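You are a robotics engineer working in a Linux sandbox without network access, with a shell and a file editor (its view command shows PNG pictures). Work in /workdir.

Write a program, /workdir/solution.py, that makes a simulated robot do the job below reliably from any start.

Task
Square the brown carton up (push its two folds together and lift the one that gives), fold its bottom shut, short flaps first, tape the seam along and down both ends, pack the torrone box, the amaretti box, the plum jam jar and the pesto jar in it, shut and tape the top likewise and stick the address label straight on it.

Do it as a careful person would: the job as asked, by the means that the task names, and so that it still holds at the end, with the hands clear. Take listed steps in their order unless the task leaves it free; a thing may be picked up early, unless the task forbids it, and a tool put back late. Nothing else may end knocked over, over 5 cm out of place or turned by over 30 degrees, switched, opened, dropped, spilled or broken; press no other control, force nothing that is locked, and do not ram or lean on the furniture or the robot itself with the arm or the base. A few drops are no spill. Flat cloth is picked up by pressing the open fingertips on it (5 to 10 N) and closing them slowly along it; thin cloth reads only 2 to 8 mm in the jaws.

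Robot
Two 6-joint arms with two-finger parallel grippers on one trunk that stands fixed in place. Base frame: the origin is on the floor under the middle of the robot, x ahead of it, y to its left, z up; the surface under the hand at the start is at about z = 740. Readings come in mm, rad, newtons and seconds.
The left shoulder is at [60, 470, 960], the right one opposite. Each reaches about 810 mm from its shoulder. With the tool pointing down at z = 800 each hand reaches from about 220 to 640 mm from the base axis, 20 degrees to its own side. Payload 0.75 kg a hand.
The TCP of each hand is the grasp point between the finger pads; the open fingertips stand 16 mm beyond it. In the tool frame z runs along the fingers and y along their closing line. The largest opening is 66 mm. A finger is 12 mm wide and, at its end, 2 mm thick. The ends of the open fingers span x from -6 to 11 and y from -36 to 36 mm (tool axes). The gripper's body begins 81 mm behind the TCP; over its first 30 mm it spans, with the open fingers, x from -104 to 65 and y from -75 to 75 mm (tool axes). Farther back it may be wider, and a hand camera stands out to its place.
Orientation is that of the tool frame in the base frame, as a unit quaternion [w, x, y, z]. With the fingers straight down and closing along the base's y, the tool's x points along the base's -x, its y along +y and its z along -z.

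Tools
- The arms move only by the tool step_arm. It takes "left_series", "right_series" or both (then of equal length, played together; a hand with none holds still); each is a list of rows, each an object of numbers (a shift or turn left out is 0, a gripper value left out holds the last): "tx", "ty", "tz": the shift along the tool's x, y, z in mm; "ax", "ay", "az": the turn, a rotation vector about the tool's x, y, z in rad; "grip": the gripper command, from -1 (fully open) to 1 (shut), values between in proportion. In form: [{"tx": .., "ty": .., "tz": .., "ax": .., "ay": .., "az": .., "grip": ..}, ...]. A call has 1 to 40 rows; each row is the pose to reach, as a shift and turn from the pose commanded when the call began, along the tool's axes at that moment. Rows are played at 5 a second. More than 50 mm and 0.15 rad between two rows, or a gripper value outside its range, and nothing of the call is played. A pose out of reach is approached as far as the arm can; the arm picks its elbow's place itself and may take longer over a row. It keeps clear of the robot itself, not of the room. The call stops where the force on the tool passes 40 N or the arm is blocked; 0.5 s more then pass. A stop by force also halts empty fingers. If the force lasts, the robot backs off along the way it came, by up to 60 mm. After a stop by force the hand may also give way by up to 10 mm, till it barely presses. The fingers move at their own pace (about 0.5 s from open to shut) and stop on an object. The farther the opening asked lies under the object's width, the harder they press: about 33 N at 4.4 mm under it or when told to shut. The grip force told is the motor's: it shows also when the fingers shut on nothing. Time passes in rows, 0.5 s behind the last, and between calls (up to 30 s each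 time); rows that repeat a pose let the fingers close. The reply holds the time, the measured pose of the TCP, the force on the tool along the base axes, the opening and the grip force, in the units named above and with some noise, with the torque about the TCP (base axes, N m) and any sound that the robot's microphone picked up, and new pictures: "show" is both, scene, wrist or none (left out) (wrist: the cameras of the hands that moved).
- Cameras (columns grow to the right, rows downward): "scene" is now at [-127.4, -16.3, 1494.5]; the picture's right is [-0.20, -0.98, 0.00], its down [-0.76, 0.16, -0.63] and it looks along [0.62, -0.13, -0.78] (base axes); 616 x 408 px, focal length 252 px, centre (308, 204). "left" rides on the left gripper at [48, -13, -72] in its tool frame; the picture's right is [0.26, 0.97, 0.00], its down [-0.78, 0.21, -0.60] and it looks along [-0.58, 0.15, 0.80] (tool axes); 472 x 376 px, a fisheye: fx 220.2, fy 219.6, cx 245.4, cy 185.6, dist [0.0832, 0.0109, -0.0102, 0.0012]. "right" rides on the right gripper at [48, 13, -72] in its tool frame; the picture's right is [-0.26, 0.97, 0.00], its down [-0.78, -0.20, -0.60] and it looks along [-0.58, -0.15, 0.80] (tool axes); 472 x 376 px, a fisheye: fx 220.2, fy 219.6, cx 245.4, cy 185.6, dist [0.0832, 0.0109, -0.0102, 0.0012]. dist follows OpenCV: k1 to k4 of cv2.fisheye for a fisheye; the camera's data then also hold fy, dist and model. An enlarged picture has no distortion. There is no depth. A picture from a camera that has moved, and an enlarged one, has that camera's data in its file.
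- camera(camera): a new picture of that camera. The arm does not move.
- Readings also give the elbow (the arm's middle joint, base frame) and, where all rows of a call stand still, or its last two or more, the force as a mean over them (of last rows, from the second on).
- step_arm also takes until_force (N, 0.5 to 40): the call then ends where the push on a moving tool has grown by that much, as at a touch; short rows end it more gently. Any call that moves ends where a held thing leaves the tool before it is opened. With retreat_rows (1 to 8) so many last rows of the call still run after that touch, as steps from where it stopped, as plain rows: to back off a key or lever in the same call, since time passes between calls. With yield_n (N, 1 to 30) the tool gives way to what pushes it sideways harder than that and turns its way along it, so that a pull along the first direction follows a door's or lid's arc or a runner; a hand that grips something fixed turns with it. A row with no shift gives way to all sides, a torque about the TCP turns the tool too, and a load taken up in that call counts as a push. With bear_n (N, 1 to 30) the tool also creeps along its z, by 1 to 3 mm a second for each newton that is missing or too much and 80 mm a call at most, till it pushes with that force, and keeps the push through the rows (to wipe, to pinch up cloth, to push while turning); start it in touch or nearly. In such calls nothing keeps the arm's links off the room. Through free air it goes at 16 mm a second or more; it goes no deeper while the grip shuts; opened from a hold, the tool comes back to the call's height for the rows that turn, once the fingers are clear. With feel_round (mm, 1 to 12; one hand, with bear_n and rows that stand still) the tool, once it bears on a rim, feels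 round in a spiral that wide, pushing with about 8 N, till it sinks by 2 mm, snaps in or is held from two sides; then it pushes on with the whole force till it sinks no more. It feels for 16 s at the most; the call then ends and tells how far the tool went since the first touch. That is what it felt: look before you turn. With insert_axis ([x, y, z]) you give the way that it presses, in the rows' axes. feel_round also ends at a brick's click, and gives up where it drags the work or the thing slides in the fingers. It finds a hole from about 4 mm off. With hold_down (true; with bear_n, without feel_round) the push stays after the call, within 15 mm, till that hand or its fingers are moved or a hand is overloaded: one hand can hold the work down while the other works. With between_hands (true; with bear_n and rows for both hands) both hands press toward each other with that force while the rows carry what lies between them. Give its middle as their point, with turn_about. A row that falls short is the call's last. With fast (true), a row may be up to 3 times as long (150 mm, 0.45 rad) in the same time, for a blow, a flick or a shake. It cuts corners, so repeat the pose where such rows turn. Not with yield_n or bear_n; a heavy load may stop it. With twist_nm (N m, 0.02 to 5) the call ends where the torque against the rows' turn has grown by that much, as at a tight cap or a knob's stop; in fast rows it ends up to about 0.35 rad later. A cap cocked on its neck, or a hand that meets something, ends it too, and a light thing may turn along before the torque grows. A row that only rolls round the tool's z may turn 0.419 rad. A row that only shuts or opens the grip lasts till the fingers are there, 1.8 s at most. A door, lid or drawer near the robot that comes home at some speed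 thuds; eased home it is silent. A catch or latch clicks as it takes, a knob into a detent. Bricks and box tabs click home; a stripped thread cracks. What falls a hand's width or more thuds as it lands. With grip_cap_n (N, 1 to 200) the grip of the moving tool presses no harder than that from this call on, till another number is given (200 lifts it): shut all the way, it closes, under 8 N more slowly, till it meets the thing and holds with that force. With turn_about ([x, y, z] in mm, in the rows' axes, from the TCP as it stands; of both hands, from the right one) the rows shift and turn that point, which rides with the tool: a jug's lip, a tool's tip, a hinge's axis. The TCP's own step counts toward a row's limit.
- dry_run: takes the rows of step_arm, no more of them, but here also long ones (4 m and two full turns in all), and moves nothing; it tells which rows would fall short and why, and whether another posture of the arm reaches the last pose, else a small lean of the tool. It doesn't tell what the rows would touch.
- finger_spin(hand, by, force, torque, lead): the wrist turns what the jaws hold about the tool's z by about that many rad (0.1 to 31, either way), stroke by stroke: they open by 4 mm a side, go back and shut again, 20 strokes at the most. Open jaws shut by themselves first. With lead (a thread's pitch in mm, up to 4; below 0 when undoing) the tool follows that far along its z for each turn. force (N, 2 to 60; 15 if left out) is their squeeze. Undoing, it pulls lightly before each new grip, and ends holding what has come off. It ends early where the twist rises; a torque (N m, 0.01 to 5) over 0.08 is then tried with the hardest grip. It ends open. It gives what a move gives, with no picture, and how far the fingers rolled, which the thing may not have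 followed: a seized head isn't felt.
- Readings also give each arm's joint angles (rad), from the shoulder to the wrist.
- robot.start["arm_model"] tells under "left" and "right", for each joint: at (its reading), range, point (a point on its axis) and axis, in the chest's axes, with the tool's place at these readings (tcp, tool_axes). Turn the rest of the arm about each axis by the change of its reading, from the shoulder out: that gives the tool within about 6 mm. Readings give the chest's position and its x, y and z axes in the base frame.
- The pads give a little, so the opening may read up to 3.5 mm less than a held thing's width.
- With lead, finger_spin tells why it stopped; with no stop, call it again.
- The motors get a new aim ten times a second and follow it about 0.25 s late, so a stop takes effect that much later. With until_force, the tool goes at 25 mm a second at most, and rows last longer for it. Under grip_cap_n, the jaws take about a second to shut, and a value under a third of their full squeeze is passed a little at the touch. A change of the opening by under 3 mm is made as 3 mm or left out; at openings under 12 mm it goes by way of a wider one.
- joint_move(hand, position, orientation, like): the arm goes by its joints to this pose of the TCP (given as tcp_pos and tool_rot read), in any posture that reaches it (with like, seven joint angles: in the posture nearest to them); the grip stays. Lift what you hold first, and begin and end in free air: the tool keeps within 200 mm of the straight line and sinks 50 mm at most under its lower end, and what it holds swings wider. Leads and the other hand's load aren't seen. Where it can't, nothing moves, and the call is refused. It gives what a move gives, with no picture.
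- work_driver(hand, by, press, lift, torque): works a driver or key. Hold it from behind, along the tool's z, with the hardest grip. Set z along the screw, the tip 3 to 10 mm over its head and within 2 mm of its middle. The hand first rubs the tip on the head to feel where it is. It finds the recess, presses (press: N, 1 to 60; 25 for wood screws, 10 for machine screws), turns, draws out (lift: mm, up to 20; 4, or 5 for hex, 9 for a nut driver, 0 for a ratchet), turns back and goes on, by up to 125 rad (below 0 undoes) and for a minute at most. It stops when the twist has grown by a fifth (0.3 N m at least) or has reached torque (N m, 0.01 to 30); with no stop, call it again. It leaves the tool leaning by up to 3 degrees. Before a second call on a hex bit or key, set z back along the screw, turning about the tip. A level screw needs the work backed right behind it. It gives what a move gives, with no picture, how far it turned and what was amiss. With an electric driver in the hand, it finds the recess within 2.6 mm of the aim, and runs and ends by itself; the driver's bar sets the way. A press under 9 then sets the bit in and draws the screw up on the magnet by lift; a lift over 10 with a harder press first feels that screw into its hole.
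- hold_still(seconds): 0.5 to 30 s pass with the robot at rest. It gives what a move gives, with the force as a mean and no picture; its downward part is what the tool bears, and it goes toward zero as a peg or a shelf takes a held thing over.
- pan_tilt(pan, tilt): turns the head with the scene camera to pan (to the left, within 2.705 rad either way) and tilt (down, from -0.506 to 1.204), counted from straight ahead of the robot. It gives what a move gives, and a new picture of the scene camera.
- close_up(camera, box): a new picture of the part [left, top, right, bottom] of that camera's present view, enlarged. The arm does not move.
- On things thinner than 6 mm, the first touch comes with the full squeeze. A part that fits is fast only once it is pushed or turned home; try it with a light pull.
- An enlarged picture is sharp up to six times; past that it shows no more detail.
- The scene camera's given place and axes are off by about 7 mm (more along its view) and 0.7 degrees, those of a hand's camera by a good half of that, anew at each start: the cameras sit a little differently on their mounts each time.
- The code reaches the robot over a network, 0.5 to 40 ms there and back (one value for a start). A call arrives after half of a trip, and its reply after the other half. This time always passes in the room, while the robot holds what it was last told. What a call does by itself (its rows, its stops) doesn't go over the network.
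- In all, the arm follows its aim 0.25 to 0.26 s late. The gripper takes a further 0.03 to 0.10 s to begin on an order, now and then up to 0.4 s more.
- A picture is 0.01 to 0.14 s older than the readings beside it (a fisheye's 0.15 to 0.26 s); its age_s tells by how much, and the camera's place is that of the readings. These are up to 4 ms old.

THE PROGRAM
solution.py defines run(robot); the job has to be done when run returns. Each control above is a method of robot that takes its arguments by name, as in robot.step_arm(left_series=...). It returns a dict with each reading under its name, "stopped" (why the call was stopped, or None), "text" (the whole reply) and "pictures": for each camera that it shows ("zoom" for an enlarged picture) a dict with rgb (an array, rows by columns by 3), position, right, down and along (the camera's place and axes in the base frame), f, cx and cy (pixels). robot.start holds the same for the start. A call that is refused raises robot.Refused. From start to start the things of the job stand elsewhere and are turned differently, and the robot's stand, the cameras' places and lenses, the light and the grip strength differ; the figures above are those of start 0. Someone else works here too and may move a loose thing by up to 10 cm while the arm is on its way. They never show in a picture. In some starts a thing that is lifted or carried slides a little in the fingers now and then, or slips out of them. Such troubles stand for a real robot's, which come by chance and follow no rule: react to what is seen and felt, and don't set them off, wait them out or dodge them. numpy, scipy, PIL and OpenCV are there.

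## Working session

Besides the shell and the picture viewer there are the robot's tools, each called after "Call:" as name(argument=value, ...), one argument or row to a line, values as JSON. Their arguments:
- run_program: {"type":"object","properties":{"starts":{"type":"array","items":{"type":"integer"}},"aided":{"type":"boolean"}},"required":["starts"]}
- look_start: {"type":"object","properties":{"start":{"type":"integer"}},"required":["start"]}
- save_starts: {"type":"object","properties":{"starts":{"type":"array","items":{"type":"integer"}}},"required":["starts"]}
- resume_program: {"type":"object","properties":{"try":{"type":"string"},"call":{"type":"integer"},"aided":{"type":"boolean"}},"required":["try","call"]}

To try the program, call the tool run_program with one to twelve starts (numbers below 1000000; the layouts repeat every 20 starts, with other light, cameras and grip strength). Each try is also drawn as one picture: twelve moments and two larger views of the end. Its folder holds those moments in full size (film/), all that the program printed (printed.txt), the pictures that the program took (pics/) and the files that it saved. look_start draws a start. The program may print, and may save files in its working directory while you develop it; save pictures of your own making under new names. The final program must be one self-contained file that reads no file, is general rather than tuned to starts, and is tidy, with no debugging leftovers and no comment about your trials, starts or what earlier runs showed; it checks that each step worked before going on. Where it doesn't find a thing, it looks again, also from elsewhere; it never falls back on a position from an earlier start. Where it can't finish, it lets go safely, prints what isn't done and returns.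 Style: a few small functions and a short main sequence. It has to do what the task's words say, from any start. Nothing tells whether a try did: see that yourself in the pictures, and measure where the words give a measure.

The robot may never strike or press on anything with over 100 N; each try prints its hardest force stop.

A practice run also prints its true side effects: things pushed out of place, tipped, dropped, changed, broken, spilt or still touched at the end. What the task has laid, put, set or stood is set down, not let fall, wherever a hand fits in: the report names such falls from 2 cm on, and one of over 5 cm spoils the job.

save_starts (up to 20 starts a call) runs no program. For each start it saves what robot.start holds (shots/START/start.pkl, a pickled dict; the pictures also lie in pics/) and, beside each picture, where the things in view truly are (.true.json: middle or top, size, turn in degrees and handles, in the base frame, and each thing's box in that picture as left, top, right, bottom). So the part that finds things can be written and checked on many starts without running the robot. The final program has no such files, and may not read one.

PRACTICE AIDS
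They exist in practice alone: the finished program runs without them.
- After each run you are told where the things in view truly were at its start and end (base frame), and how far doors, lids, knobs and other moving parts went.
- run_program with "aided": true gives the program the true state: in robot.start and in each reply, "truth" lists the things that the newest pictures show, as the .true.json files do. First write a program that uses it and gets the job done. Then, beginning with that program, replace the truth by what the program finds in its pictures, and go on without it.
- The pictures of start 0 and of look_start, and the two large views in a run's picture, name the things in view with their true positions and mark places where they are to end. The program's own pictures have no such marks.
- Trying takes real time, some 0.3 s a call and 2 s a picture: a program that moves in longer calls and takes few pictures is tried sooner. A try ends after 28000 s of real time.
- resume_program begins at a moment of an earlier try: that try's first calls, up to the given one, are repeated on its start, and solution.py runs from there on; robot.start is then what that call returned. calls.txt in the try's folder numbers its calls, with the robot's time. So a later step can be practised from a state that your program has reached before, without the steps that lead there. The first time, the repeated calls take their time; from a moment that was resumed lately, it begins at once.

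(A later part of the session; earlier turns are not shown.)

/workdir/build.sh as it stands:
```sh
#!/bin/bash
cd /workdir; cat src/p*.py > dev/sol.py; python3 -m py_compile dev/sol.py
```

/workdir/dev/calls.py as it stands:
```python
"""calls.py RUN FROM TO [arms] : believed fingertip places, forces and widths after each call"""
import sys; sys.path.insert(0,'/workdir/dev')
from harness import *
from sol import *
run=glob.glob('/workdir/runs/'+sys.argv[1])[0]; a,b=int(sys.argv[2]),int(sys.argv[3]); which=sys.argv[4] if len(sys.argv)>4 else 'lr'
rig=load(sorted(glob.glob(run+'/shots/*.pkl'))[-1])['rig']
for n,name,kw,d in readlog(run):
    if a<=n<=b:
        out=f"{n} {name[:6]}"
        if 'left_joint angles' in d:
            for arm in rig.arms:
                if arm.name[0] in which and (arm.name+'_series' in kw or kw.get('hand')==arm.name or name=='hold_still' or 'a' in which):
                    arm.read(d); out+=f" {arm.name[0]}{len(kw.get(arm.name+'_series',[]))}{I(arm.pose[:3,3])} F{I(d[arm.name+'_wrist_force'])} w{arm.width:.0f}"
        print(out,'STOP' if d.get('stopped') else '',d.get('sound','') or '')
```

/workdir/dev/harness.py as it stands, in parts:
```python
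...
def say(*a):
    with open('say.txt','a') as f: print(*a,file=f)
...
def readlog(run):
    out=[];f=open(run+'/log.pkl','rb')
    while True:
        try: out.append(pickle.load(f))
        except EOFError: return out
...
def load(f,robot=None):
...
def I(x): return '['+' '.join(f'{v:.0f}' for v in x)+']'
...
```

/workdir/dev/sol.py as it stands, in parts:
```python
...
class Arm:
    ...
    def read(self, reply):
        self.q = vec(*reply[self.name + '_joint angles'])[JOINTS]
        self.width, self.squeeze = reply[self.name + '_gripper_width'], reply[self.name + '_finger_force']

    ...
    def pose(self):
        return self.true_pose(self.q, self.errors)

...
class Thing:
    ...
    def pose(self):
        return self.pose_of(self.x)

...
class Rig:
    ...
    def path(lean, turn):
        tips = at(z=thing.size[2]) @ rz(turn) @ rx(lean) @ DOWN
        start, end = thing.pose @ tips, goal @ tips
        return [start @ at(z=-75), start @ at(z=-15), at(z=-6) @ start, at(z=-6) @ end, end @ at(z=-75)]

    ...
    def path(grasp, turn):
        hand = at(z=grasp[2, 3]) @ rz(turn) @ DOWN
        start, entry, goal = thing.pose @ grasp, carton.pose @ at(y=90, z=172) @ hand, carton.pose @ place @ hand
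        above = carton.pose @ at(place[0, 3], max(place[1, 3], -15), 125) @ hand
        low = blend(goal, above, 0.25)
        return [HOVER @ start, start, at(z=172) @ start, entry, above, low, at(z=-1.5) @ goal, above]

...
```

View /workdir/runs/117_start303/film.png

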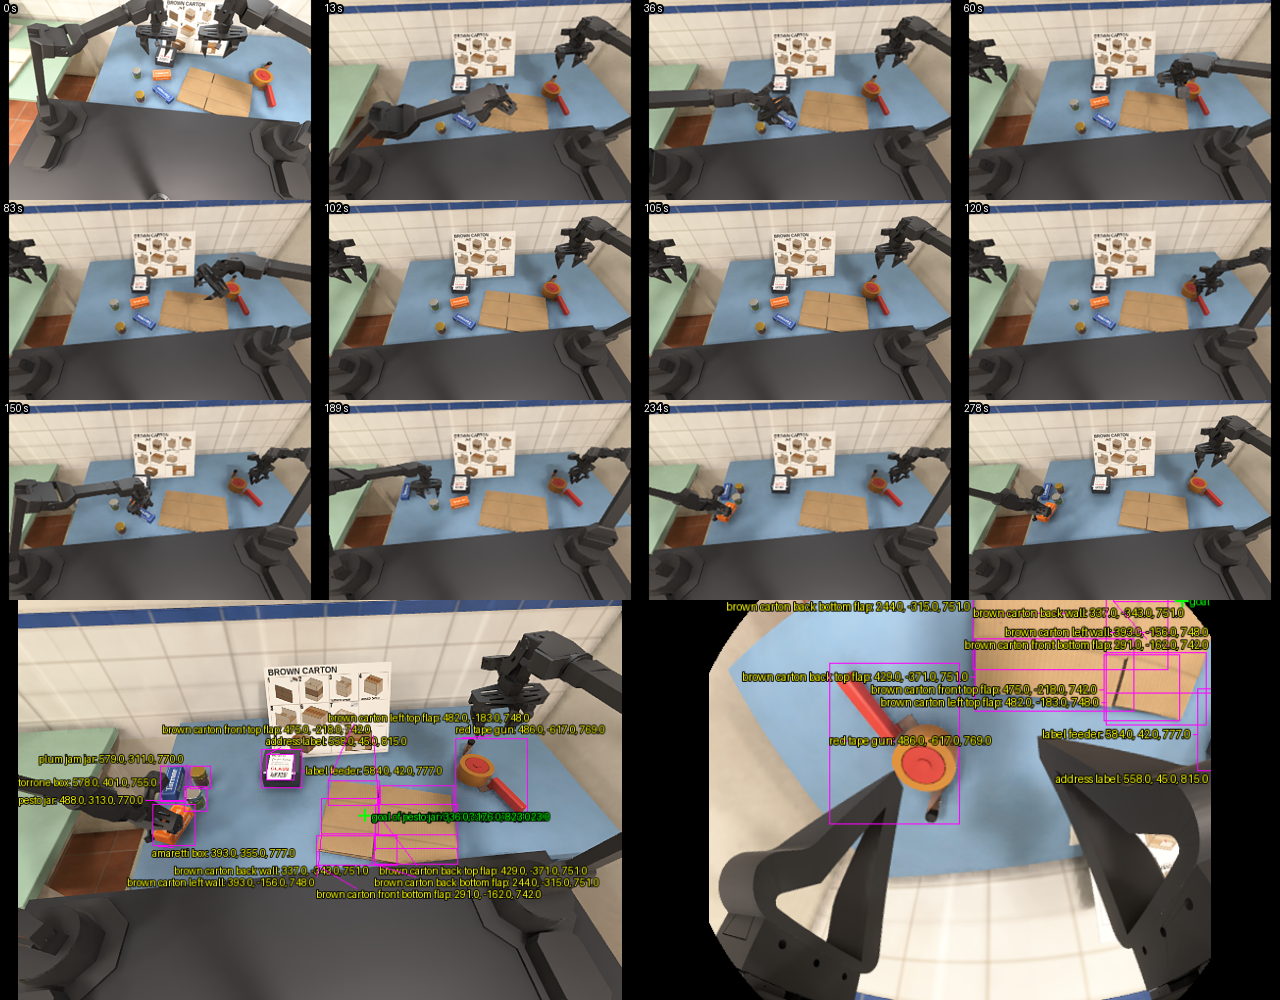

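```bash
cd /workdir; cat dev/harness.py | cut -c1-260; cat go.sh; cat says.sh; ./go.sh "0,2,verbose=1,retry=True"
```

```text
"""dev wrapper round sol.py: logs calls, pictures and checkpoints; can begin at a checkpoint"""
import sys,os,pickle,shutil,traceback,time,glob,numpy as np,cv2
sys.path.insert(0,'/workdir/dev')
import sol
np.set_printoptions(precision=1,suppress=True,linewidth=220)
def say(*a):
    with open('say.txt','a') as f: print(*a,file=f)
class Log:
    def __init__(s,robot,n=0):
        s.r=robot; s.start=robot.start; s.Refused=robot.Refused; s.f=open('log.pkl','wb'); s.n=n; s.T={}; s.fresh=[]; s.t=0; s.put('start',{},robot.start)
    def put(s,name,kw,r):
        d={k:v for k,v in r.items() if k!='pictures'}; s.t=r.get('time',s.t)
        if 'left_wrist_force' in r: s.last=d
        if r.get('pictures'):
            s.fresh=[]
            for t in r.get('truth',[]): k=t['name'].replace('brown carton','C'); s.T[k]=t; s.fresh.append(k)
        if r.get('stopped'): say('  !! stopped',s.n,r['stopped'][:70])
        for k in r:
            if 'sound' in k or 'reach' in k: say('  !',s.n,k,str(r[k])[:150])
        pickle.dump((s.n,name,kw,d),s.f); s.f.flush()
    def __getattr__(s,name):
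        def call(**kw):
            try: r=getattr(s.r,name)(**kw)
            except s.Refused as e: say('  !! refused',s.n,name,str(e)[:200]); raise
            s.n+=1; s.put(name,kw,r); return r
        return call
def readlog(run):
    out=[];f=open(run+'/log.pkl','rb')
    while True:
        try: out.append(pickle.load(f))
        except EOFError: return out
class Pack(pickle.Pickler):
    def persistent_id(s,o): return 'robot' if isinstance(o,Log) else None
    def reducer_override(s,o):
        if isinstance(o,sol.Style): return type(None),()
        if isinstance(o,sol.Picture): return repic,(o.data,o.pose,o.balance)
        return NotImplemented
def repic(data,pose,balance): p=sol.Picture(data,np.eye(4),balance); p.pose=pose; return p
class Unpack(pickle.Unpickler):
    def find_class(s,m,n):
        if m=='sol' and not hasattr(sol,n): return sol.Thing
        return super().find_class(m,n)
    def persistent_load(s,k): return s.robot
def load(f,robot=None):
    u=Unpack(open(f,'rb')); u.robot=robot; d=u.load(); rig=d['rig']
    class R: start=pickle.load(open('/workdir/shots/0/start.pkl','rb'))
    new=sol.Rig(R)
    for k,v in new.__dict__.items():
        if k not in rig.__dict__: setattr(rig,k,v)
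        for a,b in zip(*(([v],[getattr(rig,k)]) if not isinstance(v,(list,tuple)) else (v,getattr(rig,k)))):
            if isinstance(a,(sol.Thing,sol.Arm)):
                for kk,vv in a.__dict__.items(): b.__dict__.setdefault(kk,vv)
    for g,n in zip(rig.goods,new.goods):
        g.__class__,g.colour,g.name,g.size=type(n),n.colour,n.name,n.size; [g.__dict__.pop(k,0) for k in ('style','spread','turns','region','enough')]
        if isinstance(g,sol.Jar) and g.x is not None and len(g.x)==3: g.x=np.r_[g.x,0]
    if np.shape(getattr(rig,'gun_home',0))==(4,4): rig.gun_home=np.r_[rig.gun_home[:2,3],sol.yaw_of(rig.gun_home)]
    if rig.gun.x is not None and len(rig.gun.x)==3: rig.gun.x=np.r_[rig.gun.x,0]
    if rig.gun.x is not None and rig.gun.x[3]>10: rig.gun.x[3]={180:1,90:2,270:3}[round(rig.gun.x[3])]
    if not hasattr(rig,'busy') and hasattr(rig,'opening_place'): rig.busy=sol.work_points(rig)
    if np.shape(getattr(rig,'gun_home',0))==(3,): rig.gun_home=np.r_[rig.gun_home,0]
    return d
def dump(f,**d): Pack(open(f,'wb')).dump(d)
def wrap(owner,name,after=None,before=None):
    f=getattr(owner,name)
    def g(*a,**k):
        if before: before(*a,**k)
        r=f(*a,**k)
        if after: after(r,*a,**k)
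        return r
    g.__name__=name; setattr(owner,name,g)
def mark(rig,tag):
    """a checkpoint that resume_program can begin from"""
    rig.wait(0.5); dump(f'ck_{tag}.pkl',rig=rig,n=rig.robot.n,t=rig.robot.t); say(f'== {tag} call {rig.robot.n} t {rig.robot.t:.0f} real {time.time()-T0:.0f}')
CON=[]; LAST=[0]; T0=time.time(); TAPING=(-204,34)
def begin(robot,ck=None):
    shutil.copy('/workdir/dev/sol.py','sol_used.py'); os.makedirs('shots',exist_ok=True); L=Log(robot)
    if ck:
        q=sol.vec(*robot.start['right_joint angles'],*robot.start['left_joint angles']).reshape(2,7)[:,sol.JOINTS]
        c=[load(f,L) for r in ck[0].split() for f in glob.glob(f"/workdir/runs/{r}*/ck_{ck[1]}.pkl")]
        d=min(c,key=lambda d:sol.norm(q-[d['rig'].right.q,d['rig'].left.q])+abs(d.get('t',robot.start['time'])-robot.start['time'])*1e-3); rig=d['rig']; L.n=d['n']
        if hasattr(rig,'taping_place'): rig.taping_place=sol.spot(rig.taping_place[0,3],*TAPING)
    else: rig=sol.Rig(L)
    def keep(p,rig,camera,data,fix):
        p.data['n']=L.n; d=dict(data); d['rgb']=cv2.imencode('.png',data['rgb'])[1]; hv=rig.head_view; rig.head_view=None
        dump(f'shots/{L.n:04d}.pkl',rig=rig,camera=camera,data=d,pose=p.pose,balance=p.balance,T={k:L.T[k] for k in L.fresh}); rig.head_view=hv
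    if 'FAKE' not in os.environ: wrap(sol.Rig,'picture',keep)
    return rig
def shot(f):
    d=load(f); d['data']['rgb']=cv2.imdecode(d['data']['rgb'],1); d['pic']=repic(d['data'],d['pose'],d['balance']); return d
def overlay(pic,parts,col=(255,0,0),im=None,k=1,hidden=()):
    if im is None: im=cv2.resize(pic.data['rgb'],None,fx=k,fy=k,interpolation=cv2.INTER_CUBIC)
    for u in pic.pixels(sol.outline(parts,pic.eye,4,hidden).points): cv2.circle(im,tuple(np.clip((u*k-.5)*16,-1e5,1e5).astype(int)),10,col,-1,cv2.LINE_AA,4)
    return im
def true_of(th,T):
    """the true x of a thing as far as the truth list gives it"""
    from sol import vec,rz,apply,norm,wrapped
    if isinstance(th,sol.Carton):
        if 'C' not in T: return None
        c,yaw=vec(*T['C']['centre']),T['C']['yaw']+90
        if th.stance in('flat','lying'): return np.r_[c[:2],yaw]
        yaw=wrapped(yaw-th.x[2],180)+th.x[2]; return min((np.r_[c[:2]+s*apply(rz(yaw),(81.7,0,0))[:2],yaw] for s in(1,-1)),key=lambda x:norm(x-th.x[:3]))
    if isinstance(th,sol.Gun):
        t=T.get('red tape gun'); return t and gun_state(t)[:3]
    if isinstance(th,sol.Label):
        t=T.get('address label'); return t and np.r_[t['centre'][:2],wrapped(t['yaw']+90-th.x[2],180)+th.x[2]]
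    t=T.get(th.name)
    if isinstance(th,sol.Box) and t: return np.r_[t['centre'][:2],th.x[2] if isinstance(th,sol.Jar) else wrapped(t['yaw']-th.x[2],180)+th.x[2]]
def gun_state(t):
    """the gun's true x, and how far the truth's points are from that resting pose"""
    g=sol.Gun(); P=sol.vec(t['centre'],t['handles'][0]); O=[]
    for r in range(len(g.restings)):
        Q=sol.apply(g.frame(sol.vec(0,0,t['yaw'],r)),[(-142,51,0),(-235.4,34,0)]); s=(P-Q)[0,:2]; O.append(np.r_[s,t['yaw'],r,np.abs(Q+np.r_[s,0]-P).max()])
    return min(O,key=lambda o:o[4])
def joints_of(T):
    ab=lambda n:''.join({'back':'k','bottom':'B'}.get(w,w[0]) for w in n.split()[1:-1])
    return ' '.join(f"{ab(n)}{t['now']:.0f}" for n,t in sorted(T.items()) if 'now' in t and abs(t['now'])>2.5)
def I(x): return '['+' '.join(f'{v:.0f}' for v in x)+']'
def watch(verbose=2):
    share=[0]; wrap(sol,'fit',lambda r,*a,**k:share.__setitem__(0,r[1]))
    def after(ok,rig,th,x,pic):
        x=x[0]
        L=rig.robot; T={k:L.T[k] for k in L.fresh}; t=true_of(th,T) if ok else None; e=None if t is None else th.x[:3]-t
        if e is not None: e[2]=sol.wrapped(e[2])
        if th is rig.gun and 'red tape gun' in T and (th.fallen or not ok or sol.Gun.spread is None or gun_state(T['red tape gun'])[3:].max()>6): return say(f"   {L.n} {'hand' if pic.data.get('model')=='fisheye' else 'head'} gun {'' if ok else 'MISS '}{share[0
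        if th is rig.carton and th.stance=='flat' and e is not None: rig.gauge=e
        if not ok or verbose>1 or isinstance(th,sol.Carton) and th.stance!='flat' and verbose or e is not None and hasattr(rig,'gun_home') and np.abs(e-(0 if th is rig.carton else getattr(rig,'gauge',0))).max()>(7 if verbose else 99):
            say(f"   {L.n} {'hand' if pic.data.get('model')=='fisheye' else 'head'} {th.name[:7]} {'' if ok else 'MISS '}{share[0]:.2f}",I(th.x if ok else x),'' if e is None else 'err'+I(e),joints_of(T) if isinstance(th,sol.Carton) else '')
    wrap(sol.Rig,'measure',after)
    wrap(sol,'tape_contrast',lambda r,*a:CON.append(r))
    f0=sol.check_tape
    def ct(rig):
        try: f0(rig)
        finally: say('   tape',rig.robot.n,I(100*np.max(CON,0)) if CON else ''); CON.clear()
    sol.check_tape=ct; wrap(sol,'check_label',lambda r,rig:say('   label',*LAST[0])); wrap(sol,'fit',lambda r,*a,**k:LAST.__setitem__(0,r))
    wrap(sol,'back_off',before=lambda rig:say('   RETRY',rig.robot.n,repr(sys.exc_info()[1])[8:100],' '.join(f'{f.name}:{f.lineno}' for f in traceback.extract_tb(sys.exc_info()[2])[1:-1])))
def drive(robot,first=0,last=99,ck=None,retry=False,verbose=2,setup=None,tag=None,at_shot=None):
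    """runs the steps first..last of the job, from the checkpoint after step first-1 of run ck"""
    ck=ck and (ck,str(first-1 if tag is None else tag)); rig=begin_shot(robot,ck[0],*at_shot,ck) if at_shot else begin(robot,ck); watch(verbose); setup and setup(rig)
    for k,(name,step,*a) in list(enumerate(sol.job(rig)))[first:last+1]:
        try: sol.insist(rig,step,*a) if retry else step(rig,*a)
        except Exception as e:
            say(f'FAIL {k} {repr(e)[:90]} call {rig.robot.n} @'+' '.join(f'{f.name}:{f.lineno}' for f in traceback.extract_tb(e.__traceback__)[1:])); rig.overview(); break
        if k in(8,15,17,20,22): peek(rig,f'after {k}',joints=True)
        mark(rig,str(k))
    return rig
def peek(rig,tag='',zoom=None,joints=False):
    """a picture, and what the truth says of the carton and where the hands are"""
    c=rig.carton; L=rig.robot
    rig.zoom(sol.corners(c.solid(c.x)) if zoom is None else sol.vec(zoom),60 if zoom is None else 70); T={k:L.T[k] for k in L.fresh}; d=L.last
    say(' *',L.n,tag,'C',I(T['C']['centre']+[T['C']['yaw']+90]) if 'C' in T else '',joints_of(T) if joints else '',*[f"{a.name[0]}{I(a.pose[:3,3])}F{I(d[a.name+'_wrist_force'])}" for a in rig.arms])
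def gun_truth(g,pose):
    """the gun's true frame from the truth's two points; the turn about their line is taken from the pose"""
    from sol import vec,unit,axes,at,inv
    def fr(a,b): a=unit(a); b=unit(b-a*(a@b)); return axes(a,b,np.cross(a,b))
    c,h=vec(*g['centre']),vec(*g['handles'][0]); F=fr(c-h,pose[:3,1])@inv(fr(vec(93.4,17,0),vec(0,1,0))); F[:3,3]=c; return F@at(142,-51,0)
def begin_shot(robot,run,n_shot,n,ck):
    """begins with the rig as it was at a picture of a run; ck=(run,step) gives the head's view"""
    rig=begin(robot,ck); new=load(glob.glob(f'/workdir/runs/{run}*/shots/{n_shot:04d}.pkl')[0],rig.robot)['rig']; new.head_view=rig.head_view; new.robot=rig.robot; new.robot.n=n; return new
def gunlook(rig,lid,tag='',wide=90):
    """where the roller is, truly and as read, in the lid's frame"""
    from sol import vec,inv,corners,apply,at,HANDLE,difference
    L=rig.robot; arm=rig.right; F=arm.pose@rig.gun.in_hand; rig.zoom(np.r_[apply(F,[(0,0,0),(-200,50,0)]),apply(lid,[(0,-118,-40),(0,118,-40)])],wide*.5); T={k:L.T[k] for k in L.fresh}
    G=at(*np.r_[getattr(rig,'gauge',vec(-4,-1))[:2],0]); d=lambda F:(lambda M:I([*M[:3,3],np.degrees(np.arcsin(-M[1,0])),np.degrees(np.arcsin(M[0,0]))]))(inv(lid)@F)
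    t=T.get('red tape gun'); c=T.get('C'); ct=true_of(rig.carton,T) if c else None
    say(f' g{L.n} {tag} read',d(F),'true',d(G@gun_truth(t,F)) if t else '-','C',I(np.r_[apply(inv(lid)@G,[*ct[:2],0])[:2],ct[2]-sol.yaw_of(lid),c['centre'][2]]) if c else '-','F',I(inv(lid)[:3,:3]@L.last['right_wrist_force']),f'w{arm.width:.1f}',' '.join(w for
def resync(rig):
    """after begin_shot: takes the arms as they are at the resumed call"""
    for a in rig.arms: a.read(rig.robot.start); a.command=a.q+a.lead(a.q,0); a.note_free()
    rig.rest()
#!/bin/bash
# go.sh 'args of drive' : builds and sets the dev wrapper
cd /workdir; ./build.sh; printf "import sys; sys.path.insert(0,'/workdir/dev')\nfrom harness import *\ndef run(robot): drive(robot,$1)\n" > solution.py
#!/bin/bash
# says.sh [run number] : logs of the newest (or given) run
cd /workdir/runs; N=${1:-$(ls | sort | tail -1 | cut -c1-3)}; for d in ${N}_*; do echo "# $d"; cut -c1-${2:-230} $d/say.txt; done
```

Call:
run_program(
  starts=[303],
)

```text
start 303: the program ran to its end; ended at 240 s after 248 calls; force stops 0; side effects: none; picture: runs/118_start303/film.png
truly, at the start (base frame, mm): brown carton middle [383.0, -190.0, 742.0], turned -107.0 degrees; torrone box middle [313.0, 33.0, 755.0], turned 51.0 degrees; brown carton inside top [336.0, -176.0, 823.0], turned -107.0 degrees; amaretti box middle [447.0, 56.0, 758.0], turned -80.0 degrees; plum jam jar middle [270.0, 156.0, 770.0], turned 31.0 degrees; pesto jar middle [434.0, 205.0, 770.0], turned 59.0 degrees; address label middle [558.0, 45.0, 815.0], turned -97.0 degrees; brown carton left bottom flap middle [305.0, -130.0, 748.0], turned to 0.0 degrees (shut 90.0, open 0.0); brown carton front bottom flap middle [291.0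, -162.0, 742.0], turned to 0.0 degrees (shut 90.0, open 0.0); brown carton left wall middle [393.0, -156.0, 748.0], turned to 2.0 degrees (shut 90.0, open 0.0); label feeder middle [584.0, 42.0, 777.0], turned -97.0 degrees; brown carton left top flap middle [482.0, -183.0, 748.0], turned to 0.0 degrees (shut 90.0, open 0.0); brown carton back bottom flap middle [244.0, -315.0, 751.0], turned to 0.0 degrees (shut 90.0, open 0.0); brown carton back wall middle [337.0, -343.0, 751.0], turned to 178.0 degrees (shut 90.0, open 0.0); brown carton front top flap middle [475.0, -218.0, 742.0], turned to 0.0 degrees (shut 90.0, open 0.0); brown carton back top flap middle [429.0, -371.0, 751.0], turned to 0.0 degrees (shut 90.0, open 0.0)
truly, at the end (base frame, mm): brown carton middle [383.0, -190.0, 742.0], turned -107.0 degrees; torrone box middle [579.0, 402.0, 755.0], turned 0.0 degrees; brown carton inside top [336.0, -176.0, 823.0], turned -107.0 degrees; amaretti box middle [402.0, 383.0, 758.0], turned 0.0 degrees; plum jam jar middle [579.0, 310.0, 770.0], turned 30.0 degrees; pesto jar middle [488.0, 312.0, 770.0], turned 59.0 degrees; address label middle [558.0, 45.0, 815.0], turned -97.0 degrees; red tape gun middle [487.0, -615.0, 769.0], turned 15.0 degrees; brown carton right top flap middle [415.0, -404.0, 745.0], turned to -0.0 degrees (shut 90.0, open 0.0); brown carton back top flap middle [429.0, -371.0, 751.0], turned to 0.0 degrees (shut 90.0, open 0.0); brown carton right wall middle [326.0, -377.0, 745.0], turned to 2.0 degrees (shut 90.0, open 0.0); brown carton back wall middle [337.0, -343.0, 751.0], turned to 178.0 degrees (shut 90.0, open 0.0); label feeder middle [584.0, 42.0, 777.0], turned -97.0 degrees; brown carton back bottom flap middle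 [244.0, -315.0, 751.0], turned to 0.0 degrees (shut 90.0, open 0.0); brown carton front top flap middle [475.0, -218.0, 742.0], turned to 0.0 degrees (shut 90.0, open 0.0)
truly, parts that move: brown carton left bottom flap turns from 90 (shut) to 0 (open) degrees: 0 at the start, 0 to 0 on the way, 0 at the end; brown carton front bottom flap turns from 90 (shut) to 0 (open) degrees: 0 at the start, 0 to 0 on the way, 0 at the end; brown carton left wall turns from 90 (shut) to 0 (open) degrees: 2 at the start, 2 to 2 on the way, 2 at the end; brown carton left top flap turns from 90 (shut) to 0 (open) degrees: 0 at the start, 0 to 0 on the way, 0 at the end; brown carton back bottom flap turns from 90 (shut) to 0 (open) degrees: 0 at the start, 0 to 0 on the way, 0 at the end; brown carton back wall turns from 90 (shut) to 0 (open) degrees: 178 at the start, 178 to 178 on the way, 178 at the end; brown carton front top flap turns from 90 (shut) to 0 (open) degrees: 0 at the start, 0 to 0 on the way, 0 at the end; brown carton back top flap turns from 90 (shut) to 0 (open) degrees: 0 at the start, 0 to 0 on the way, 0 at the end
```

```bash
cd /workdir; ./says.sh 118; python3 dev/calls.py 118_start303 218 246 l; python3 - <<'E'
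import sys; sys.path.insert(0,'/workdir/dev')
from harness import *
np.set_printoptions(precision=2)
for n,name,kw,d in readlog('/workdir/runs/118_start303'):
    if 228<=n<=244 and 'left_joint angles' in d: print(n,name,np.array(d['left_joint angles'])[sol.JOINTS])
rig=load('/workdir/runs/118_start303/ck_2.pkl')['rig']; print(rig.left.range.T)
E
cat > solution.py <<'E'
def run(robot):
    s=robot.start
    print({k:v for k,v in s.items() if k.startswith('left') or k in('stopped','text','time')})
E
```

```text
# 118_start303
== 0 call 95 t 101 real 188
== 1 call 112 t 104 real 204
  ! 238 left hand out of reach, approached as far as the arm can row 23 (row 23: the arm can't take that pose from this posture; short by 1.0 mm and 0.14 rad)
  ! 239 left hand out of reach, approached as far as the arm can row 1 (row 1: the arm can't take that pose from this posture; short by 3.0 mm and 0.07 rad)
== 2 call 248 t 240 real 472
218 step_a l1[449 61 788] F[-5 5 1] w33  
219 step_a l1[448 59 788] F[-10 10 1] w33  
220 step_a l10[421 50 775] F[9 -10 0] w33  
221 step_a l3[412 50 848] F[-1 1 -4] w33  
222 hold_s l0[412 48 850] F[-1 2 -4] w33  
223 camera  
224 step_a l1[412 48 850] F[3 -2 -2] w66  
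225 joint_ l0[424 46 832] F[7 -7 -2] w66  
226 hold_s l0[425 46 833] F[6 -7 -2] w66  
227 camera  
228 step_a l3[426 51 793] F[-1 1 2] w66  
229 step_a l1[424 52 788] F[-6 6 1] w66  
230 step_a l1[426 48 792] F[-5 5 -0] w66  
231 hold_s l0[426 47 793] F[-5 5 -0] w66  
232 camera  
233 step_a l3[426 47 758] F[1 -2 2] w66  
234 step_a l1[424 49 754] F[5 -5 -3] w66  
235 step_a l1[423 49 755] F[2 -2 -4] w66  
236 step_a l1[422 49 755] F[4 -4 0] w54  
237 step_a l1[423 48 770] F[1 -1 -6] w54  
238 step_a l24[405 383 772] F[5 -2 -4] w54  
239 step_a l3[405 383 772] F[5 -0 -4] w54  
240 step_a l3[394 386 769] F[-1 1 -2] w54  
241 step_a l1[402 384 768] F[-3 2 2] w54  
242 step_a l1[400 385 763] F[-5 2 1] w54  
243 step_a l2[401 382 757] F[-5 0 2] w54  
244 step_a l1[401 384 756] F[-4 1 3] w65  
245 step_a l4[401 382 834] F[-2 -0 -4] w65  
246 hold_s l0[402 382 835] F[-1 -1 -4] w65  
228 step_arm [ 0.79  0.67  1.5   0.34  0.63 -0.73]
229 step_arm [ 0.79  0.68  1.5   0.34  0.64 -0.72]
230 step_arm [ 0.79  0.68  1.48  0.33  0.65 -0.72]
231 hold_still [ 0.79  0.68  1.48  0.33  0.65 -0.72]
233 step_arm [ 0.79  0.75  1.49  0.38  0.57 -0.78]
234 step_arm [ 0.79  0.75  1.5   0.38  0.57 -0.77]
235 step_arm [ 0.79  0.75  1.5   0.38  0.58 -0.78]
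236 step_arm [ 0.79  0.75  1.5   0.38  0.58 -0.78]
237 step_arm [ 0.79  0.72  1.5   0.36  0.6  -0.76]
238 step_arm [ 0.27  0.25  2.43  1.09  0.01 -1.06]
239 step_arm [ 0.27  0.25  2.44  1.1   0.   -1.05]
240 step_arm [ 0.35  0.25  2.44  1.91 -0.13 -1.56]
241 step_arm [ 0.35  0.26  2.43  1.61 -0.13 -1.25]
242 step_arm [ 0.35  0.28  2.42  1.67 -0.14 -1.32]
243 step_arm [ 0.35  0.3   2.42  1.48 -0.13 -1.13]
244 step_arm [ 0.35  0.31  2.42  1.48 -0.13 -1.13]
[[-3.05 -1.82  0.03 -3.05 -1.83 -3.05]
 [ 3.05  1.22  3.11  3.05  2.2   3.05]]
```

Call:
resume_program(
  try="117_start303",
  call=235,
)

```text
start 303: the program ran to its end; ended at 235 s after 0 calls; force stops 0; side effects: gift cookies is still touched; picture: runs/119_start303/film.png
truly, at the start (base frame, mm): brown carton middle [383.0, -190.0, 742.0], turned -107.0 degrees; torrone box middle [313.0, 33.0, 755.0], turned 51.0 degrees; brown carton inside top [336.0, -176.0, 823.0], turned -107.0 degrees; amaretti box middle [447.0, 56.0, 758.0], turned -80.0 degrees; plum jam jar middle [270.0, 156.0, 770.0], turned 31.0 degrees; pesto jar middle [434.0, 205.0, 770.0], turned 59.0 degrees; address label middle [558.0, 45.0, 815.0], turned -97.0 degrees; brown carton left bottom flap middle [305.0, -130.0, 748.0], turned to 0.0 degrees (shut 90.0, open 0.0); brown carton front bottom flap middle [291.0, -162.0, 742.0], turned to 0.0 degrees (shut 90.0, open 0.0); brown carton left wall middle [393.0, -156.0, 748.0], turned to 2.0 degrees (shut 90.0, open 0.0); label feeder middle [584.0, 42.0, 777.0], turned -97.0 degrees; brown carton left top flap middle [482.0, -183.0, 748.0], turned to 0.0 degrees (shut 90.0, open 0.0); brown carton back bottom flap middle [244.0, -315.0, 751.0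], turned to 0.0 degrees (shut 90.0, open 0.0); brown carton back wall middle [337.0, -343.0, 751.0], turned to 178.0 degrees (shut 90.0, open 0.0); brown carton front top flap middle [475.0, -218.0, 742.0], turned to 0.0 degrees (shut 90.0, open 0.0); brown carton back top flap middle [429.0, -371.0, 751.0], turned to 0.0 degrees (shut 90.0, open 0.0)
truly, at the end (base frame, mm): brown carton middle [383.0, -190.0, 742.0], turned -107.0 degrees; torrone box middle [578.0, 401.0, 755.0], turned 0.0 degrees; brown carton inside top [336.0, -176.0, 823.0], turned -107.0 degrees; amaretti box middle [394.0, 355.0, 776.0], turned -21.0 degrees; plum jam jar middle [579.0, 311.0, 770.0], turned 30.0 degrees; pesto jar middle [488.0, 313.0, 770.0], turned 59.0 degrees; address label middle [558.0, 45.0, 815.0], turned -97.0 degrees; red tape gun middle [486.0, -617.0, 769.0], turned 14.0 degrees; brown carton right top flap middle [415.0, -404.0, 745.0], turned to -0.0 degrees (shut 90.0, open 0.0); brown carton back top flap middle [429.0, -371.0, 751.0], turned to 0.0 degrees (shut 90.0, open 0.0); brown carton right wall middle [326.0, -377.0, 745.0], turned to 2.0 degrees (shut 90.0, open 0.0); brown carton back wall middle [337.0, -343.0, 751.0], turned to 178.0 degrees (shut 90.0, open 0.0); label feeder middle [584.0, 42.0, 777.0], turned -97.0 degrees; brown carton back bottom flap middle [244.0, -315.0, 751.0], turned to 0.0 degrees (shut 90.0, open 0.0); brown carton front top flap middle [475.0, -218.0, 742.0], turned to 0.0 degrees (shut 90.0, open 0.0)
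truly, parts that move: brown carton left bottom flap turns from 90 (shut) to 0 (open) degrees: 0 at the start, 0 to 0 on the way, 0 at the end; brown carton front bottom flap turns from 90 (shut) to 0 (open) degrees: 0 at the start, 0 to 0 on the way, 0 at the end; brown carton left wall turns from 90 (shut) to 0 (open) degrees: 2 at the start, 2 to 2 on the way, 2 at the end; brown carton left top flap turns from 90 (shut) to 0 (open) degrees: 0 at the start, 0 to 0 on the way, 0 at the end; brown carton back bottom flap turns from 90 (shut) to 0 (open) degrees: 0 at the start, 0 to 0 on the way, 0 at the end; brown carton back wall turns from 90 (shut) to 0 (open) degrees: 178 at the start, 178 to 178 on the way, 178 at the end; brown carton front top flap turns from 90 (shut) to 0 (open) degrees: 0 at the start, 0 to 0 on the way, 0 at the end; brown carton back top flap turns from 90 (shut) to 0 (open) degrees: 0 at the start, 0 to 0 on the way, 0 at the end
{'stopped': None, 'text': "time: 234.7\nleft_tcp_pos: [388.1, 348.3, 788.5]\nleft_tool_rot: [0.215, 0.17, 0.96, -0.05]\nleft_wrist_force: [5.2, -3.2, -4.2]\nleft_mean force: [5.33, -2.2, -4.43]\nleft_wrist_torque: [-0.03, 0.09, -0.02]\nleft_gripper_width: 54.0\nleft_finger_force: 10.5\nleft_joint angles: [0.339, 0.243, 0.0, 2.436, 0.979, 0.035, -0.986]\nleft_elbow: [182.0, 427.1, 1237.1]\nright_tcp_pos: [462.3, -646.3, 859.4]\nright_tool_rot: [0.021, -0.121, 0.992, 0.021]\nright_wrist_force: [3.8, -0.5, 0.2]\nright_mean force: [2.13, -0.66, -0.05]\nright_wrist_torque: [0.05, 0.1, -0.01]\nright_gripper_width: 39.7\nright_finger_force: 0.0\nright_joint angles: [-0.44, 0.421, 0.0, 1.676, 0.068, 1.033, -0.717]\nright_elbow: [220.0, -544.9, 1209.0]\nright joints allow a turn about the tool's z of: [3.665, -2.269]\nchest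 position: [-0.2, -0.2, 959.9]\nchest axes: [[1.0, 0.0, 0.0], [0.0, 1.0, 0.0], [0.0, 0.0, 1.0]]\nhead pan, tilt: [-0.099, 0.899]", 'time': 234.7, 'left_tcp_pos': [388.1, 348.3, 788.5], 'left_tool_rot': [0.215, 0.17, 0.96, -0.05], 'left_wrist_force': [5.2, -3.2, -4.2], 'left_mean force': [5.33, -2.2, -4.43], 'left_wrist_torque': [-0.03, 0.09, -0.02], 'left_gripper_width': 54.0, 'left_finger_force': 10.5, 'left_joint angles': [0.339, 0.243, 0.0, 2.436, 0.979, 0.035, -0.986], 'left_elbow': [182.0, 427.1, 1237.1]}
```

```bash
cd /workdir; cat dev/kin.py | cut -c1-240; grep -n "rig.room(\|self.room(\|roomiest(" src/p6.py src/p7.py src/p9.py src/p5.py | cut -c1-170; grep -h "reach" runs/115_*/say.txt runs/10[0-9]_*/say.txt 2>/dev/null | cut -c1-170 | head -20; python3 - <<'E'
import sys; sys.path.insert(0,'/workdir/dev')
from harness import *
import re,collections
C=collections.defaultdict(list)
for run in sorted(glob.glob('/workdir/runs/115_*')):
    marks=[(int(m[1]),int(m[0])) for m in re.findall(r'== (\d+) call (\d+)',open(run+'/say.txt').read())]
    for n,name,kw,d in readlog(run):
        for a in('left','right'):
            if name=='step_arm' and a+'_series' in kw and abs(d[a+'_joint angles'][5])<0.35:
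                C[(min(k for c,k in marks if c>=n),a)].append((round(abs(d[a+'_joint angles'][5]),2),run[-3:]))
for k in sorted(C): print(k,len(C[k]),sorted(C[k])[:5])
E
```

```text
"""python3 dev/kin.py LAYOUT.. : plays the job on a purely kinematic robot, and tells clearances and failures"""
from world import *
LINE=open('/workdir/dev/sol.py').read().split('def viewpoints')[0].count('\n')
class Fake:
    class Refused(Exception): pass
    joint=0
    def __init__(s,n):
        s.start=pickle.load(open(f'/workdir/shots/{n}/start.pkl','rb')); s.arm={h:Arm(h,s.start) for h in('left','right')}; s.t=0; s.n=0; s.near={}
    def reply(s):
        r={'stopped':None,'time':s.t}; s.n+=1
        for h,a in s.arm.items(): r.update({h+'_joint angles':np.insert(a.q,2,0),h+'_gripper_width':a.width,h+'_finger_force':0})
        return r
    def watch(s,h):
        rig=s.rig; a=getattr(rig,h); a.q=s.arm[h].q; a.width=s.arm[h].width; P,t=a.body(a.q); o=rig.other(a); o.q=s.arm[o.name].q
        if not s.joint: s.near[h[0]+':bend']=min(s.near.get(h[0]+':bend',(1e9,0)),(abs(a.q[4])*50,next((f.lineno for f in traceback.extract_stack()[::-1] if f.filename.endswith('sol.py') and f.lineno>LINE),0)))
        for name,parts in [('trunk',TRUNK),('table',[TABLE_TOP]),('arm',o.parts())]+[(th.name[:6],th.solid(th.x)) for th in rig.things() if th is not rig.carton]:
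            k=h[0]+':'+name; s.near[k]=min(s.near.get(k,(1e9,0)),((gaps(P,parts)-t).min(),next((f.lineno for f in traceback.extract_stack()[::-1] if f.filename.endswith('sol.py') and f.lineno>LINE),0)))
    def step_arm(s,**k):
        R={h:k[h+'_series'] for h in s.arm if h+'_series' in k}; n=len(next(iter(R.values()))); assert n<=40 and all(len(r)==n for r in R.values())
        base={h:s.arm[h].tcp(s.arm[h].command) for h in R}; last={h:np.zeros(6) for h in R}
        for i in range(n):
            for h in R:
                a=s.arm[h]; r=R[h][i]; a.mass,a.load=getattr(s.rig,h).mass,getattr(s.rig,h).load; l=last[h]
                v=last[h]=vec(*[r.get(x,0) for x in('tx','ty','tz','ax','ay','az')]); assert norm((v-l)[:3])<=50 and norm(difference(turned(*np.degrees(v[3:])),turned(*np.degrees(l[3:])))[1])<=8.59,('row too long',v-l)
                if 'grip' in r: a.width=33*(1-r['grip']); a.width=s.grab(h) if a.width<1 else a.width; continue
                q=a.joints_for(base[h]@at(*v[:3])@turned(*np.degrees(v[3:]))@TIP,a.command); assert q is not None,'out of reach'
                a.command=q; a.q=np.clip(a.q,q-a.lead(q,1),q-a.lead(q,-1))
            if i%3==0 or i==n-1: [s.watch(h) for h in R]
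        s.t+=n/5+.7; return s.reply()
    def grab(s,h):
        p=s.arm[h].pose[:3,3]
        for th in (s.rig.gun,*s.rig.goods):
            if th.x is not None and gaps(p[None],th.solid(th.x))[0]<0: return th.thickness-1
        return 0
    def joint_move(s,hand,position,orientation,like):
        a=s.arm[hand]; a.command=vec(*like)[JOINTS]; a.q=a.command-a.lead(a.command,0); s.t+=2.5; s.joint=1; s.watch(hand); s.joint=0; return s.reply()
    def hold_still(s,seconds): s.t+=seconds; return s.reply()
def fake_find(s,t):
    if t is s.carton and t.stance=='lying': t.x[3]=33 if t.x[3]<12 else 33.5 if t.x[3]==33 else 88
    return 0
Rig.find=fake_find; Rig.look_near=lambda *a:True; sol.measure_gun=lambda rig:0
Rig.find=fake_find
for name in ('check_label','on_feeder'): setattr(sol,name,lambda *a:0)
sol.tilt_in_hands=lambda *a:float(os.environ.get('TILT',0))
sol.tape_contrast=lambda *a:np.ones(13)
class P: colours=lambda s,p:p*0+1
Rig.zoom=Rig.hand_view=lambda *a:P()
def lenient(ok,what):
    if not any(w in what for w in('give','do not hold')): check(ok,what)
sol.check=lenient
for n in map(int,sys.argv[1:]):
    F=Fake(n); rig=F.rig=world(n,F); rig.gun_home=rig.gun.x; choose_places(rig); rig.rest(); t0=time.time(); out=[]
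    for k,(name,step,*a) in enumerate(job(rig)[2:],2):
        F.near={}; t=F.t
        try: step(rig,*a)
        except (Trouble,AssertionError) as e: out.append(f'FAIL {k} {name}: {e} @'+' '.join(f'{f.name}:{f.lineno}' for f in traceback.extract_tb(e.__traceback__)[1:-1])); break
        own=a[0].name[:6] if a and isinstance(a[0],Thing) else 'tape g' if 'tape' in name else 'label' if 'label' in name else ''
        low=' '.join(f'{c}={v:.0f}@{l}' for c,(v,l) in F.near.items() if (v<-10 and 'tape' not in name if 'table' in c else v<8) and c[2:]!=own)
        if low and k>1: out.append(f'[{k} {low}]')
        if k==5 and 'V' in os.environ: out.append(str([th.x[:3].round().astype(int).tolist() for th in (rig.gun,*rig.goods)]).replace(' ',''))
    print(n,f'sim {F.t:.0f}s {F.n} calls cpu {time.time()-t0:.0f}s',' '.join(out),flush=True)
src/p7.py:238:        stage, hold = next((option for option in options if rig.room(ways(*option), carton) > -5), (None, None))
  ! 236 left hand out of reach, approached as far as the arm can row 21 (row 21: the arm can't take that pose from this posture; short by 7.0 mm and 0.105 rad)
  ! 237 left hand out of reach, approached as far as the arm can row 1 (row 1: the arm can't take that pose from this posture; short by 8.0 mm and 0.105 rad)
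  ! 238 left hand out of reach, approached as far as the arm can row 1 (row 1: the arm can't take that pose from this posture; short by 6.0 mm and 0.087 rad)
  ! 862 left hand out of reach, approached as far as the arm can row 1 (row 1: the arm can't take that pose from this posture; short by 0.0 mm and 0.052 rad)
  ! 169 left hand out of reach, approached as far as the arm can row 3 (row 3: the arm would meet the robot's body; short by 11.0 mm and 0.0 rad)
  ! 170 left hand out of reach, approached as far as the arm can row 1 (row 1: the arm would meet the robot's body; short by 9.0 mm and 0.017 rad)
  ! 171 left hand out of reach, approached as far as the arm can row 1 (row 1: the arm would meet the robot's body; short by 10.0 mm and 0.0 rad)
   RETRY 171 'a hand is held up') set_aside:1876 move_to:1801 carry:1745 take:1725 reach:1010
  ! 186 left hand out of reach, approached as far as the arm can row 2 (row 2: the arm would meet the robot's body; short by 6.0 mm and 0.0 rad)
  ! 187 left hand out of reach, approached as far as the arm can row 1 (row 1: the arm would meet the robot's body; short by 8.0 mm and 0.0 rad)
   RETRY 187 'a hand is held up') set_aside:1876 move_to:1801 carry:1745 take:1725 reach:1010
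  ! 204 left hand out of reach, approached as far as the arm can row 3 (row 3: the arm would meet the robot's body; short by 8.0 mm and 0.0 rad)
  ! 884 left hand out of reach, approached as far as the arm can row 1 (row 1: the arm can't take that pose from this posture; short by 0.0 mm and 0.052 rad)
   RETRY 222 'a move was stopped (stopped in row 2 (left hand): the force on the tool passed its limit at set_aside:1876 move_to:1801 carry:1745 take:1725 reach:1007 play
  ! 875 left hand out of reach, approached as far as the arm can row 1 (row 1: the arm can't take that pose from this posture; short by 0.0 mm and 0.052 rad)
  ! 844 left hand out of reach, approached as far as the arm can row 1 (row 1: the arm can't take that pose from this posture; short by 0.0 mm and 0.07 rad)
   RETRY 450 'a hand is held up') park_gun:1883 set_gun_right:1848 drag_gun:1814 move_to:1729 carry:1693 take:1679 reach:989
   RETRY 463 'a hand is held up') park_gun:1883 set_gun_right:1848 drag_gun:1814 move_to:1729 carry:1693 take:1679 reach:989
   RETRY 476 'a hand is held up') park_gun:1883 set_gun_right:1848 drag_gun:1814 move_to:1729 carry:1693 take:1679 reach:989
   RETRY 489 'a hand is held up') park_gun:1883 set_gun_right:1848 drag_gun:1814 move_to:1729 carry:1693 take:1679 reach:989
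(2, 'left') 27 [(0.01, '277'), (0.01, '277'), (0.02, '277'), (0.16, '277'), (0.16, '283')]
(3, 'left') 40 [(0.25, '284'), (0.25, '285'), (0.26, '284'), (0.26, '284'), (0.26, '284')]
(4, 'left') 17 [(0.28, '287'), (0.28, '287'), (0.29, '286'), (0.29, '286'), (0.3, '278')]
(8, 'right') 3 [(0.33, '279'), (0.34, '281'), (0.35, '283')]
(9, 'right') 10 [(0.3, '281'), (0.32, '278'), (0.32, '281'), (0.32, '281'), (0.33, '285')]
(19, 'left') 50 [(0.14, '287'), (0.18, '277'), (0.18, '279'), (0.18, '282'), (0.18, '286')]
(20, 'right') 9 [(0.28, '281'), (0.32, '279'), (0.32, '281'), (0.32, '281'), (0.32, '285')]
(21, 'left') 125 [(0.11, '278'), (0.11, '278'), (0.11, '278'), (0.11, '278'), (0.11, '278')]
```

```bash
cd /workdir; python3 - <<'E'
import sys; sys.path.insert(0,'/workdir/dev')
from harness import *
import re
np.set_printoptions(precision=2)
for run,k in (('115_start278',21),('115_start287',19)):
    run='/workdir/runs/'+run
    marks={int(m[0]):int(m[1]) for m in re.findall(r'== (\d+) call (\d+)',open(run+'/say.txt').read())}
    rig=load(run+f'/ck_{k}.pkl')['rig']
    for n,name,kw,d in readlog(run):
        if marks[k-1]<n<=marks[k] and ('left_series' in kw or kw.get('hand')=='left'):
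            rig.left.read(d)
            if abs(rig.left.q[4])<0.45: print(n,name[:5],len(kw.get('left_series',[])),I(rig.left.pose[:3,3]),rig.left.q,f'w{rig.left.width:.0f}',[v for kk,v in d.items() if 'reach' in kk])
E
sed -n 222,252p src/p7.py
```

```text
828 joint 0 [548 250 959] [0.37 0.18 1.87 0.46 0.32 0.51] w24 []
841 joint 0 [389 -160 964] [ 1.12  0.67  1.31  1.07 -0.08  0.53] w0 []
845 step_ 2 [390 -159 930] [ 1.11  0.72  1.34  0.55 -0.15  1.06] w0 []
846 step_ 1 [390 -159 927] [ 1.11  0.73  1.34  0.56 -0.14  1.04] w0 []
847 step_ 1 [393 -156 925] [ 1.11  0.73  1.34  0.68 -0.15  0.94] w0 []
848 step_ 5 [389 -155 902] [ 1.11  0.75  1.34  0.67 -0.12  0.94] w0 []
849 step_ 1 [388 -154 898] [ 1.11  0.75  1.34  0.72 -0.11  0.9 ] w0 []
850 step_ 1 [390 -153 898] [ 1.11  0.75  1.34  0.73 -0.11  0.89] w0 []
851 step_ 7 [384 -146 866] [ 1.11  0.78  1.37  0.69 -0.11  0.93] w0 []
852 step_ 1 [384 -145 866] [ 1.11  0.78  1.37  0.72 -0.11  0.9 ] w0 []
853 step_ 1 [384 -145 866] [ 1.11  0.78  1.37  0.75 -0.12  0.87] w0 []
858 step_ 1 [383 -144 861] [ 1.11  0.79  1.37  0.71 -0.11  0.91] w9 []
859 step_ 9 [360 -106 862] [ 1.12  0.66  1.61  0.46 -0.19  1.18] w10 []
860 step_ 3 [319 -43 929] [ 1.14  0.33  1.92  0.58 -0.18  1.06] w10 []
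734 step_ 2 [305 -19 902] [ 1.11  0.33  1.77 -0.04  0.34  1.09] w0 []
735 step_ 2 [315 -19 891] [1.08 0.36 1.78 0.06 0.27 0.96] w0 []
736 step_ 2 [326 -19 877] [1.05 0.4  1.77 0.12 0.25 0.89] w0 []
737 step_ 2 [330 -20 869] [1.05 0.42 1.78 0.14 0.2  0.86] w0 []
738 step_ 2 [332 -17 856] [1.04 0.44 1.8  0.16 0.14 0.85] w0 []
def shift_carton(rig, goal, slack=14):
    """Slides the standing carton to another place, held by two opposite edges or walls; if need be in stages."""
    carton = rig.carton

    def ways(stage, hold):
        return rig.both(lambda side: [hold(carton.pose, side, 50, 60), hold(carton.pose, side),
                                      hold(stage, side), hold(stage, side, 50, 60)])

    for _ in range(5):
        rig.find(carton)
        if near_enough(carton.pose, goal, slack, slack / 2.8):
            return
        spread = min(carton.x[4:]) < -20
        holds = [on_end_wall] if spread else [partial(astride_edge, carton, diagonal) for diagonal in (1, -1)]
        rig.grip(rig.arms, 32 if spread else 66)
        options = product((blend(carton.pose, goal, share) for share in (1, 0.5, 0.25)), holds)
        stage, hold = next((option for option in options if rig.room(ways(*option), carton) > -5), (None, None))
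        check(hold, 'the hands cannot get hold of the carton')
        rig.travel(ways(stage, hold))
        if rig.find(carton) < 15:
            rig.reach(rig.both(lambda side: [hold(carton.pose, side, 25)]))
            rig.play(rig.both(lambda side: [hold(carton.pose, side)]), speed=40, touch=True)
            haul(rig, hold, stage)
            rig.play(rig.both(lambda side: [hold(stage, side, 25), hold(stage, side, 50, 60)]), speed=90)
    raise Trouble('the carton does not slide into place')


def at_flap(carton, wall, angle, radius, off, turn):
    """A hand turned so, its tip this far off the outside of a flap; beside the edge of one that stands outward."""
    _, height, frame = carton.walls(carton.x)[wall]
    edge = frame @ at(z=height) @ rx(-angle) @ at(z=FLAP) @ rx(min(angle, 0) if off > 0 else 0)
```

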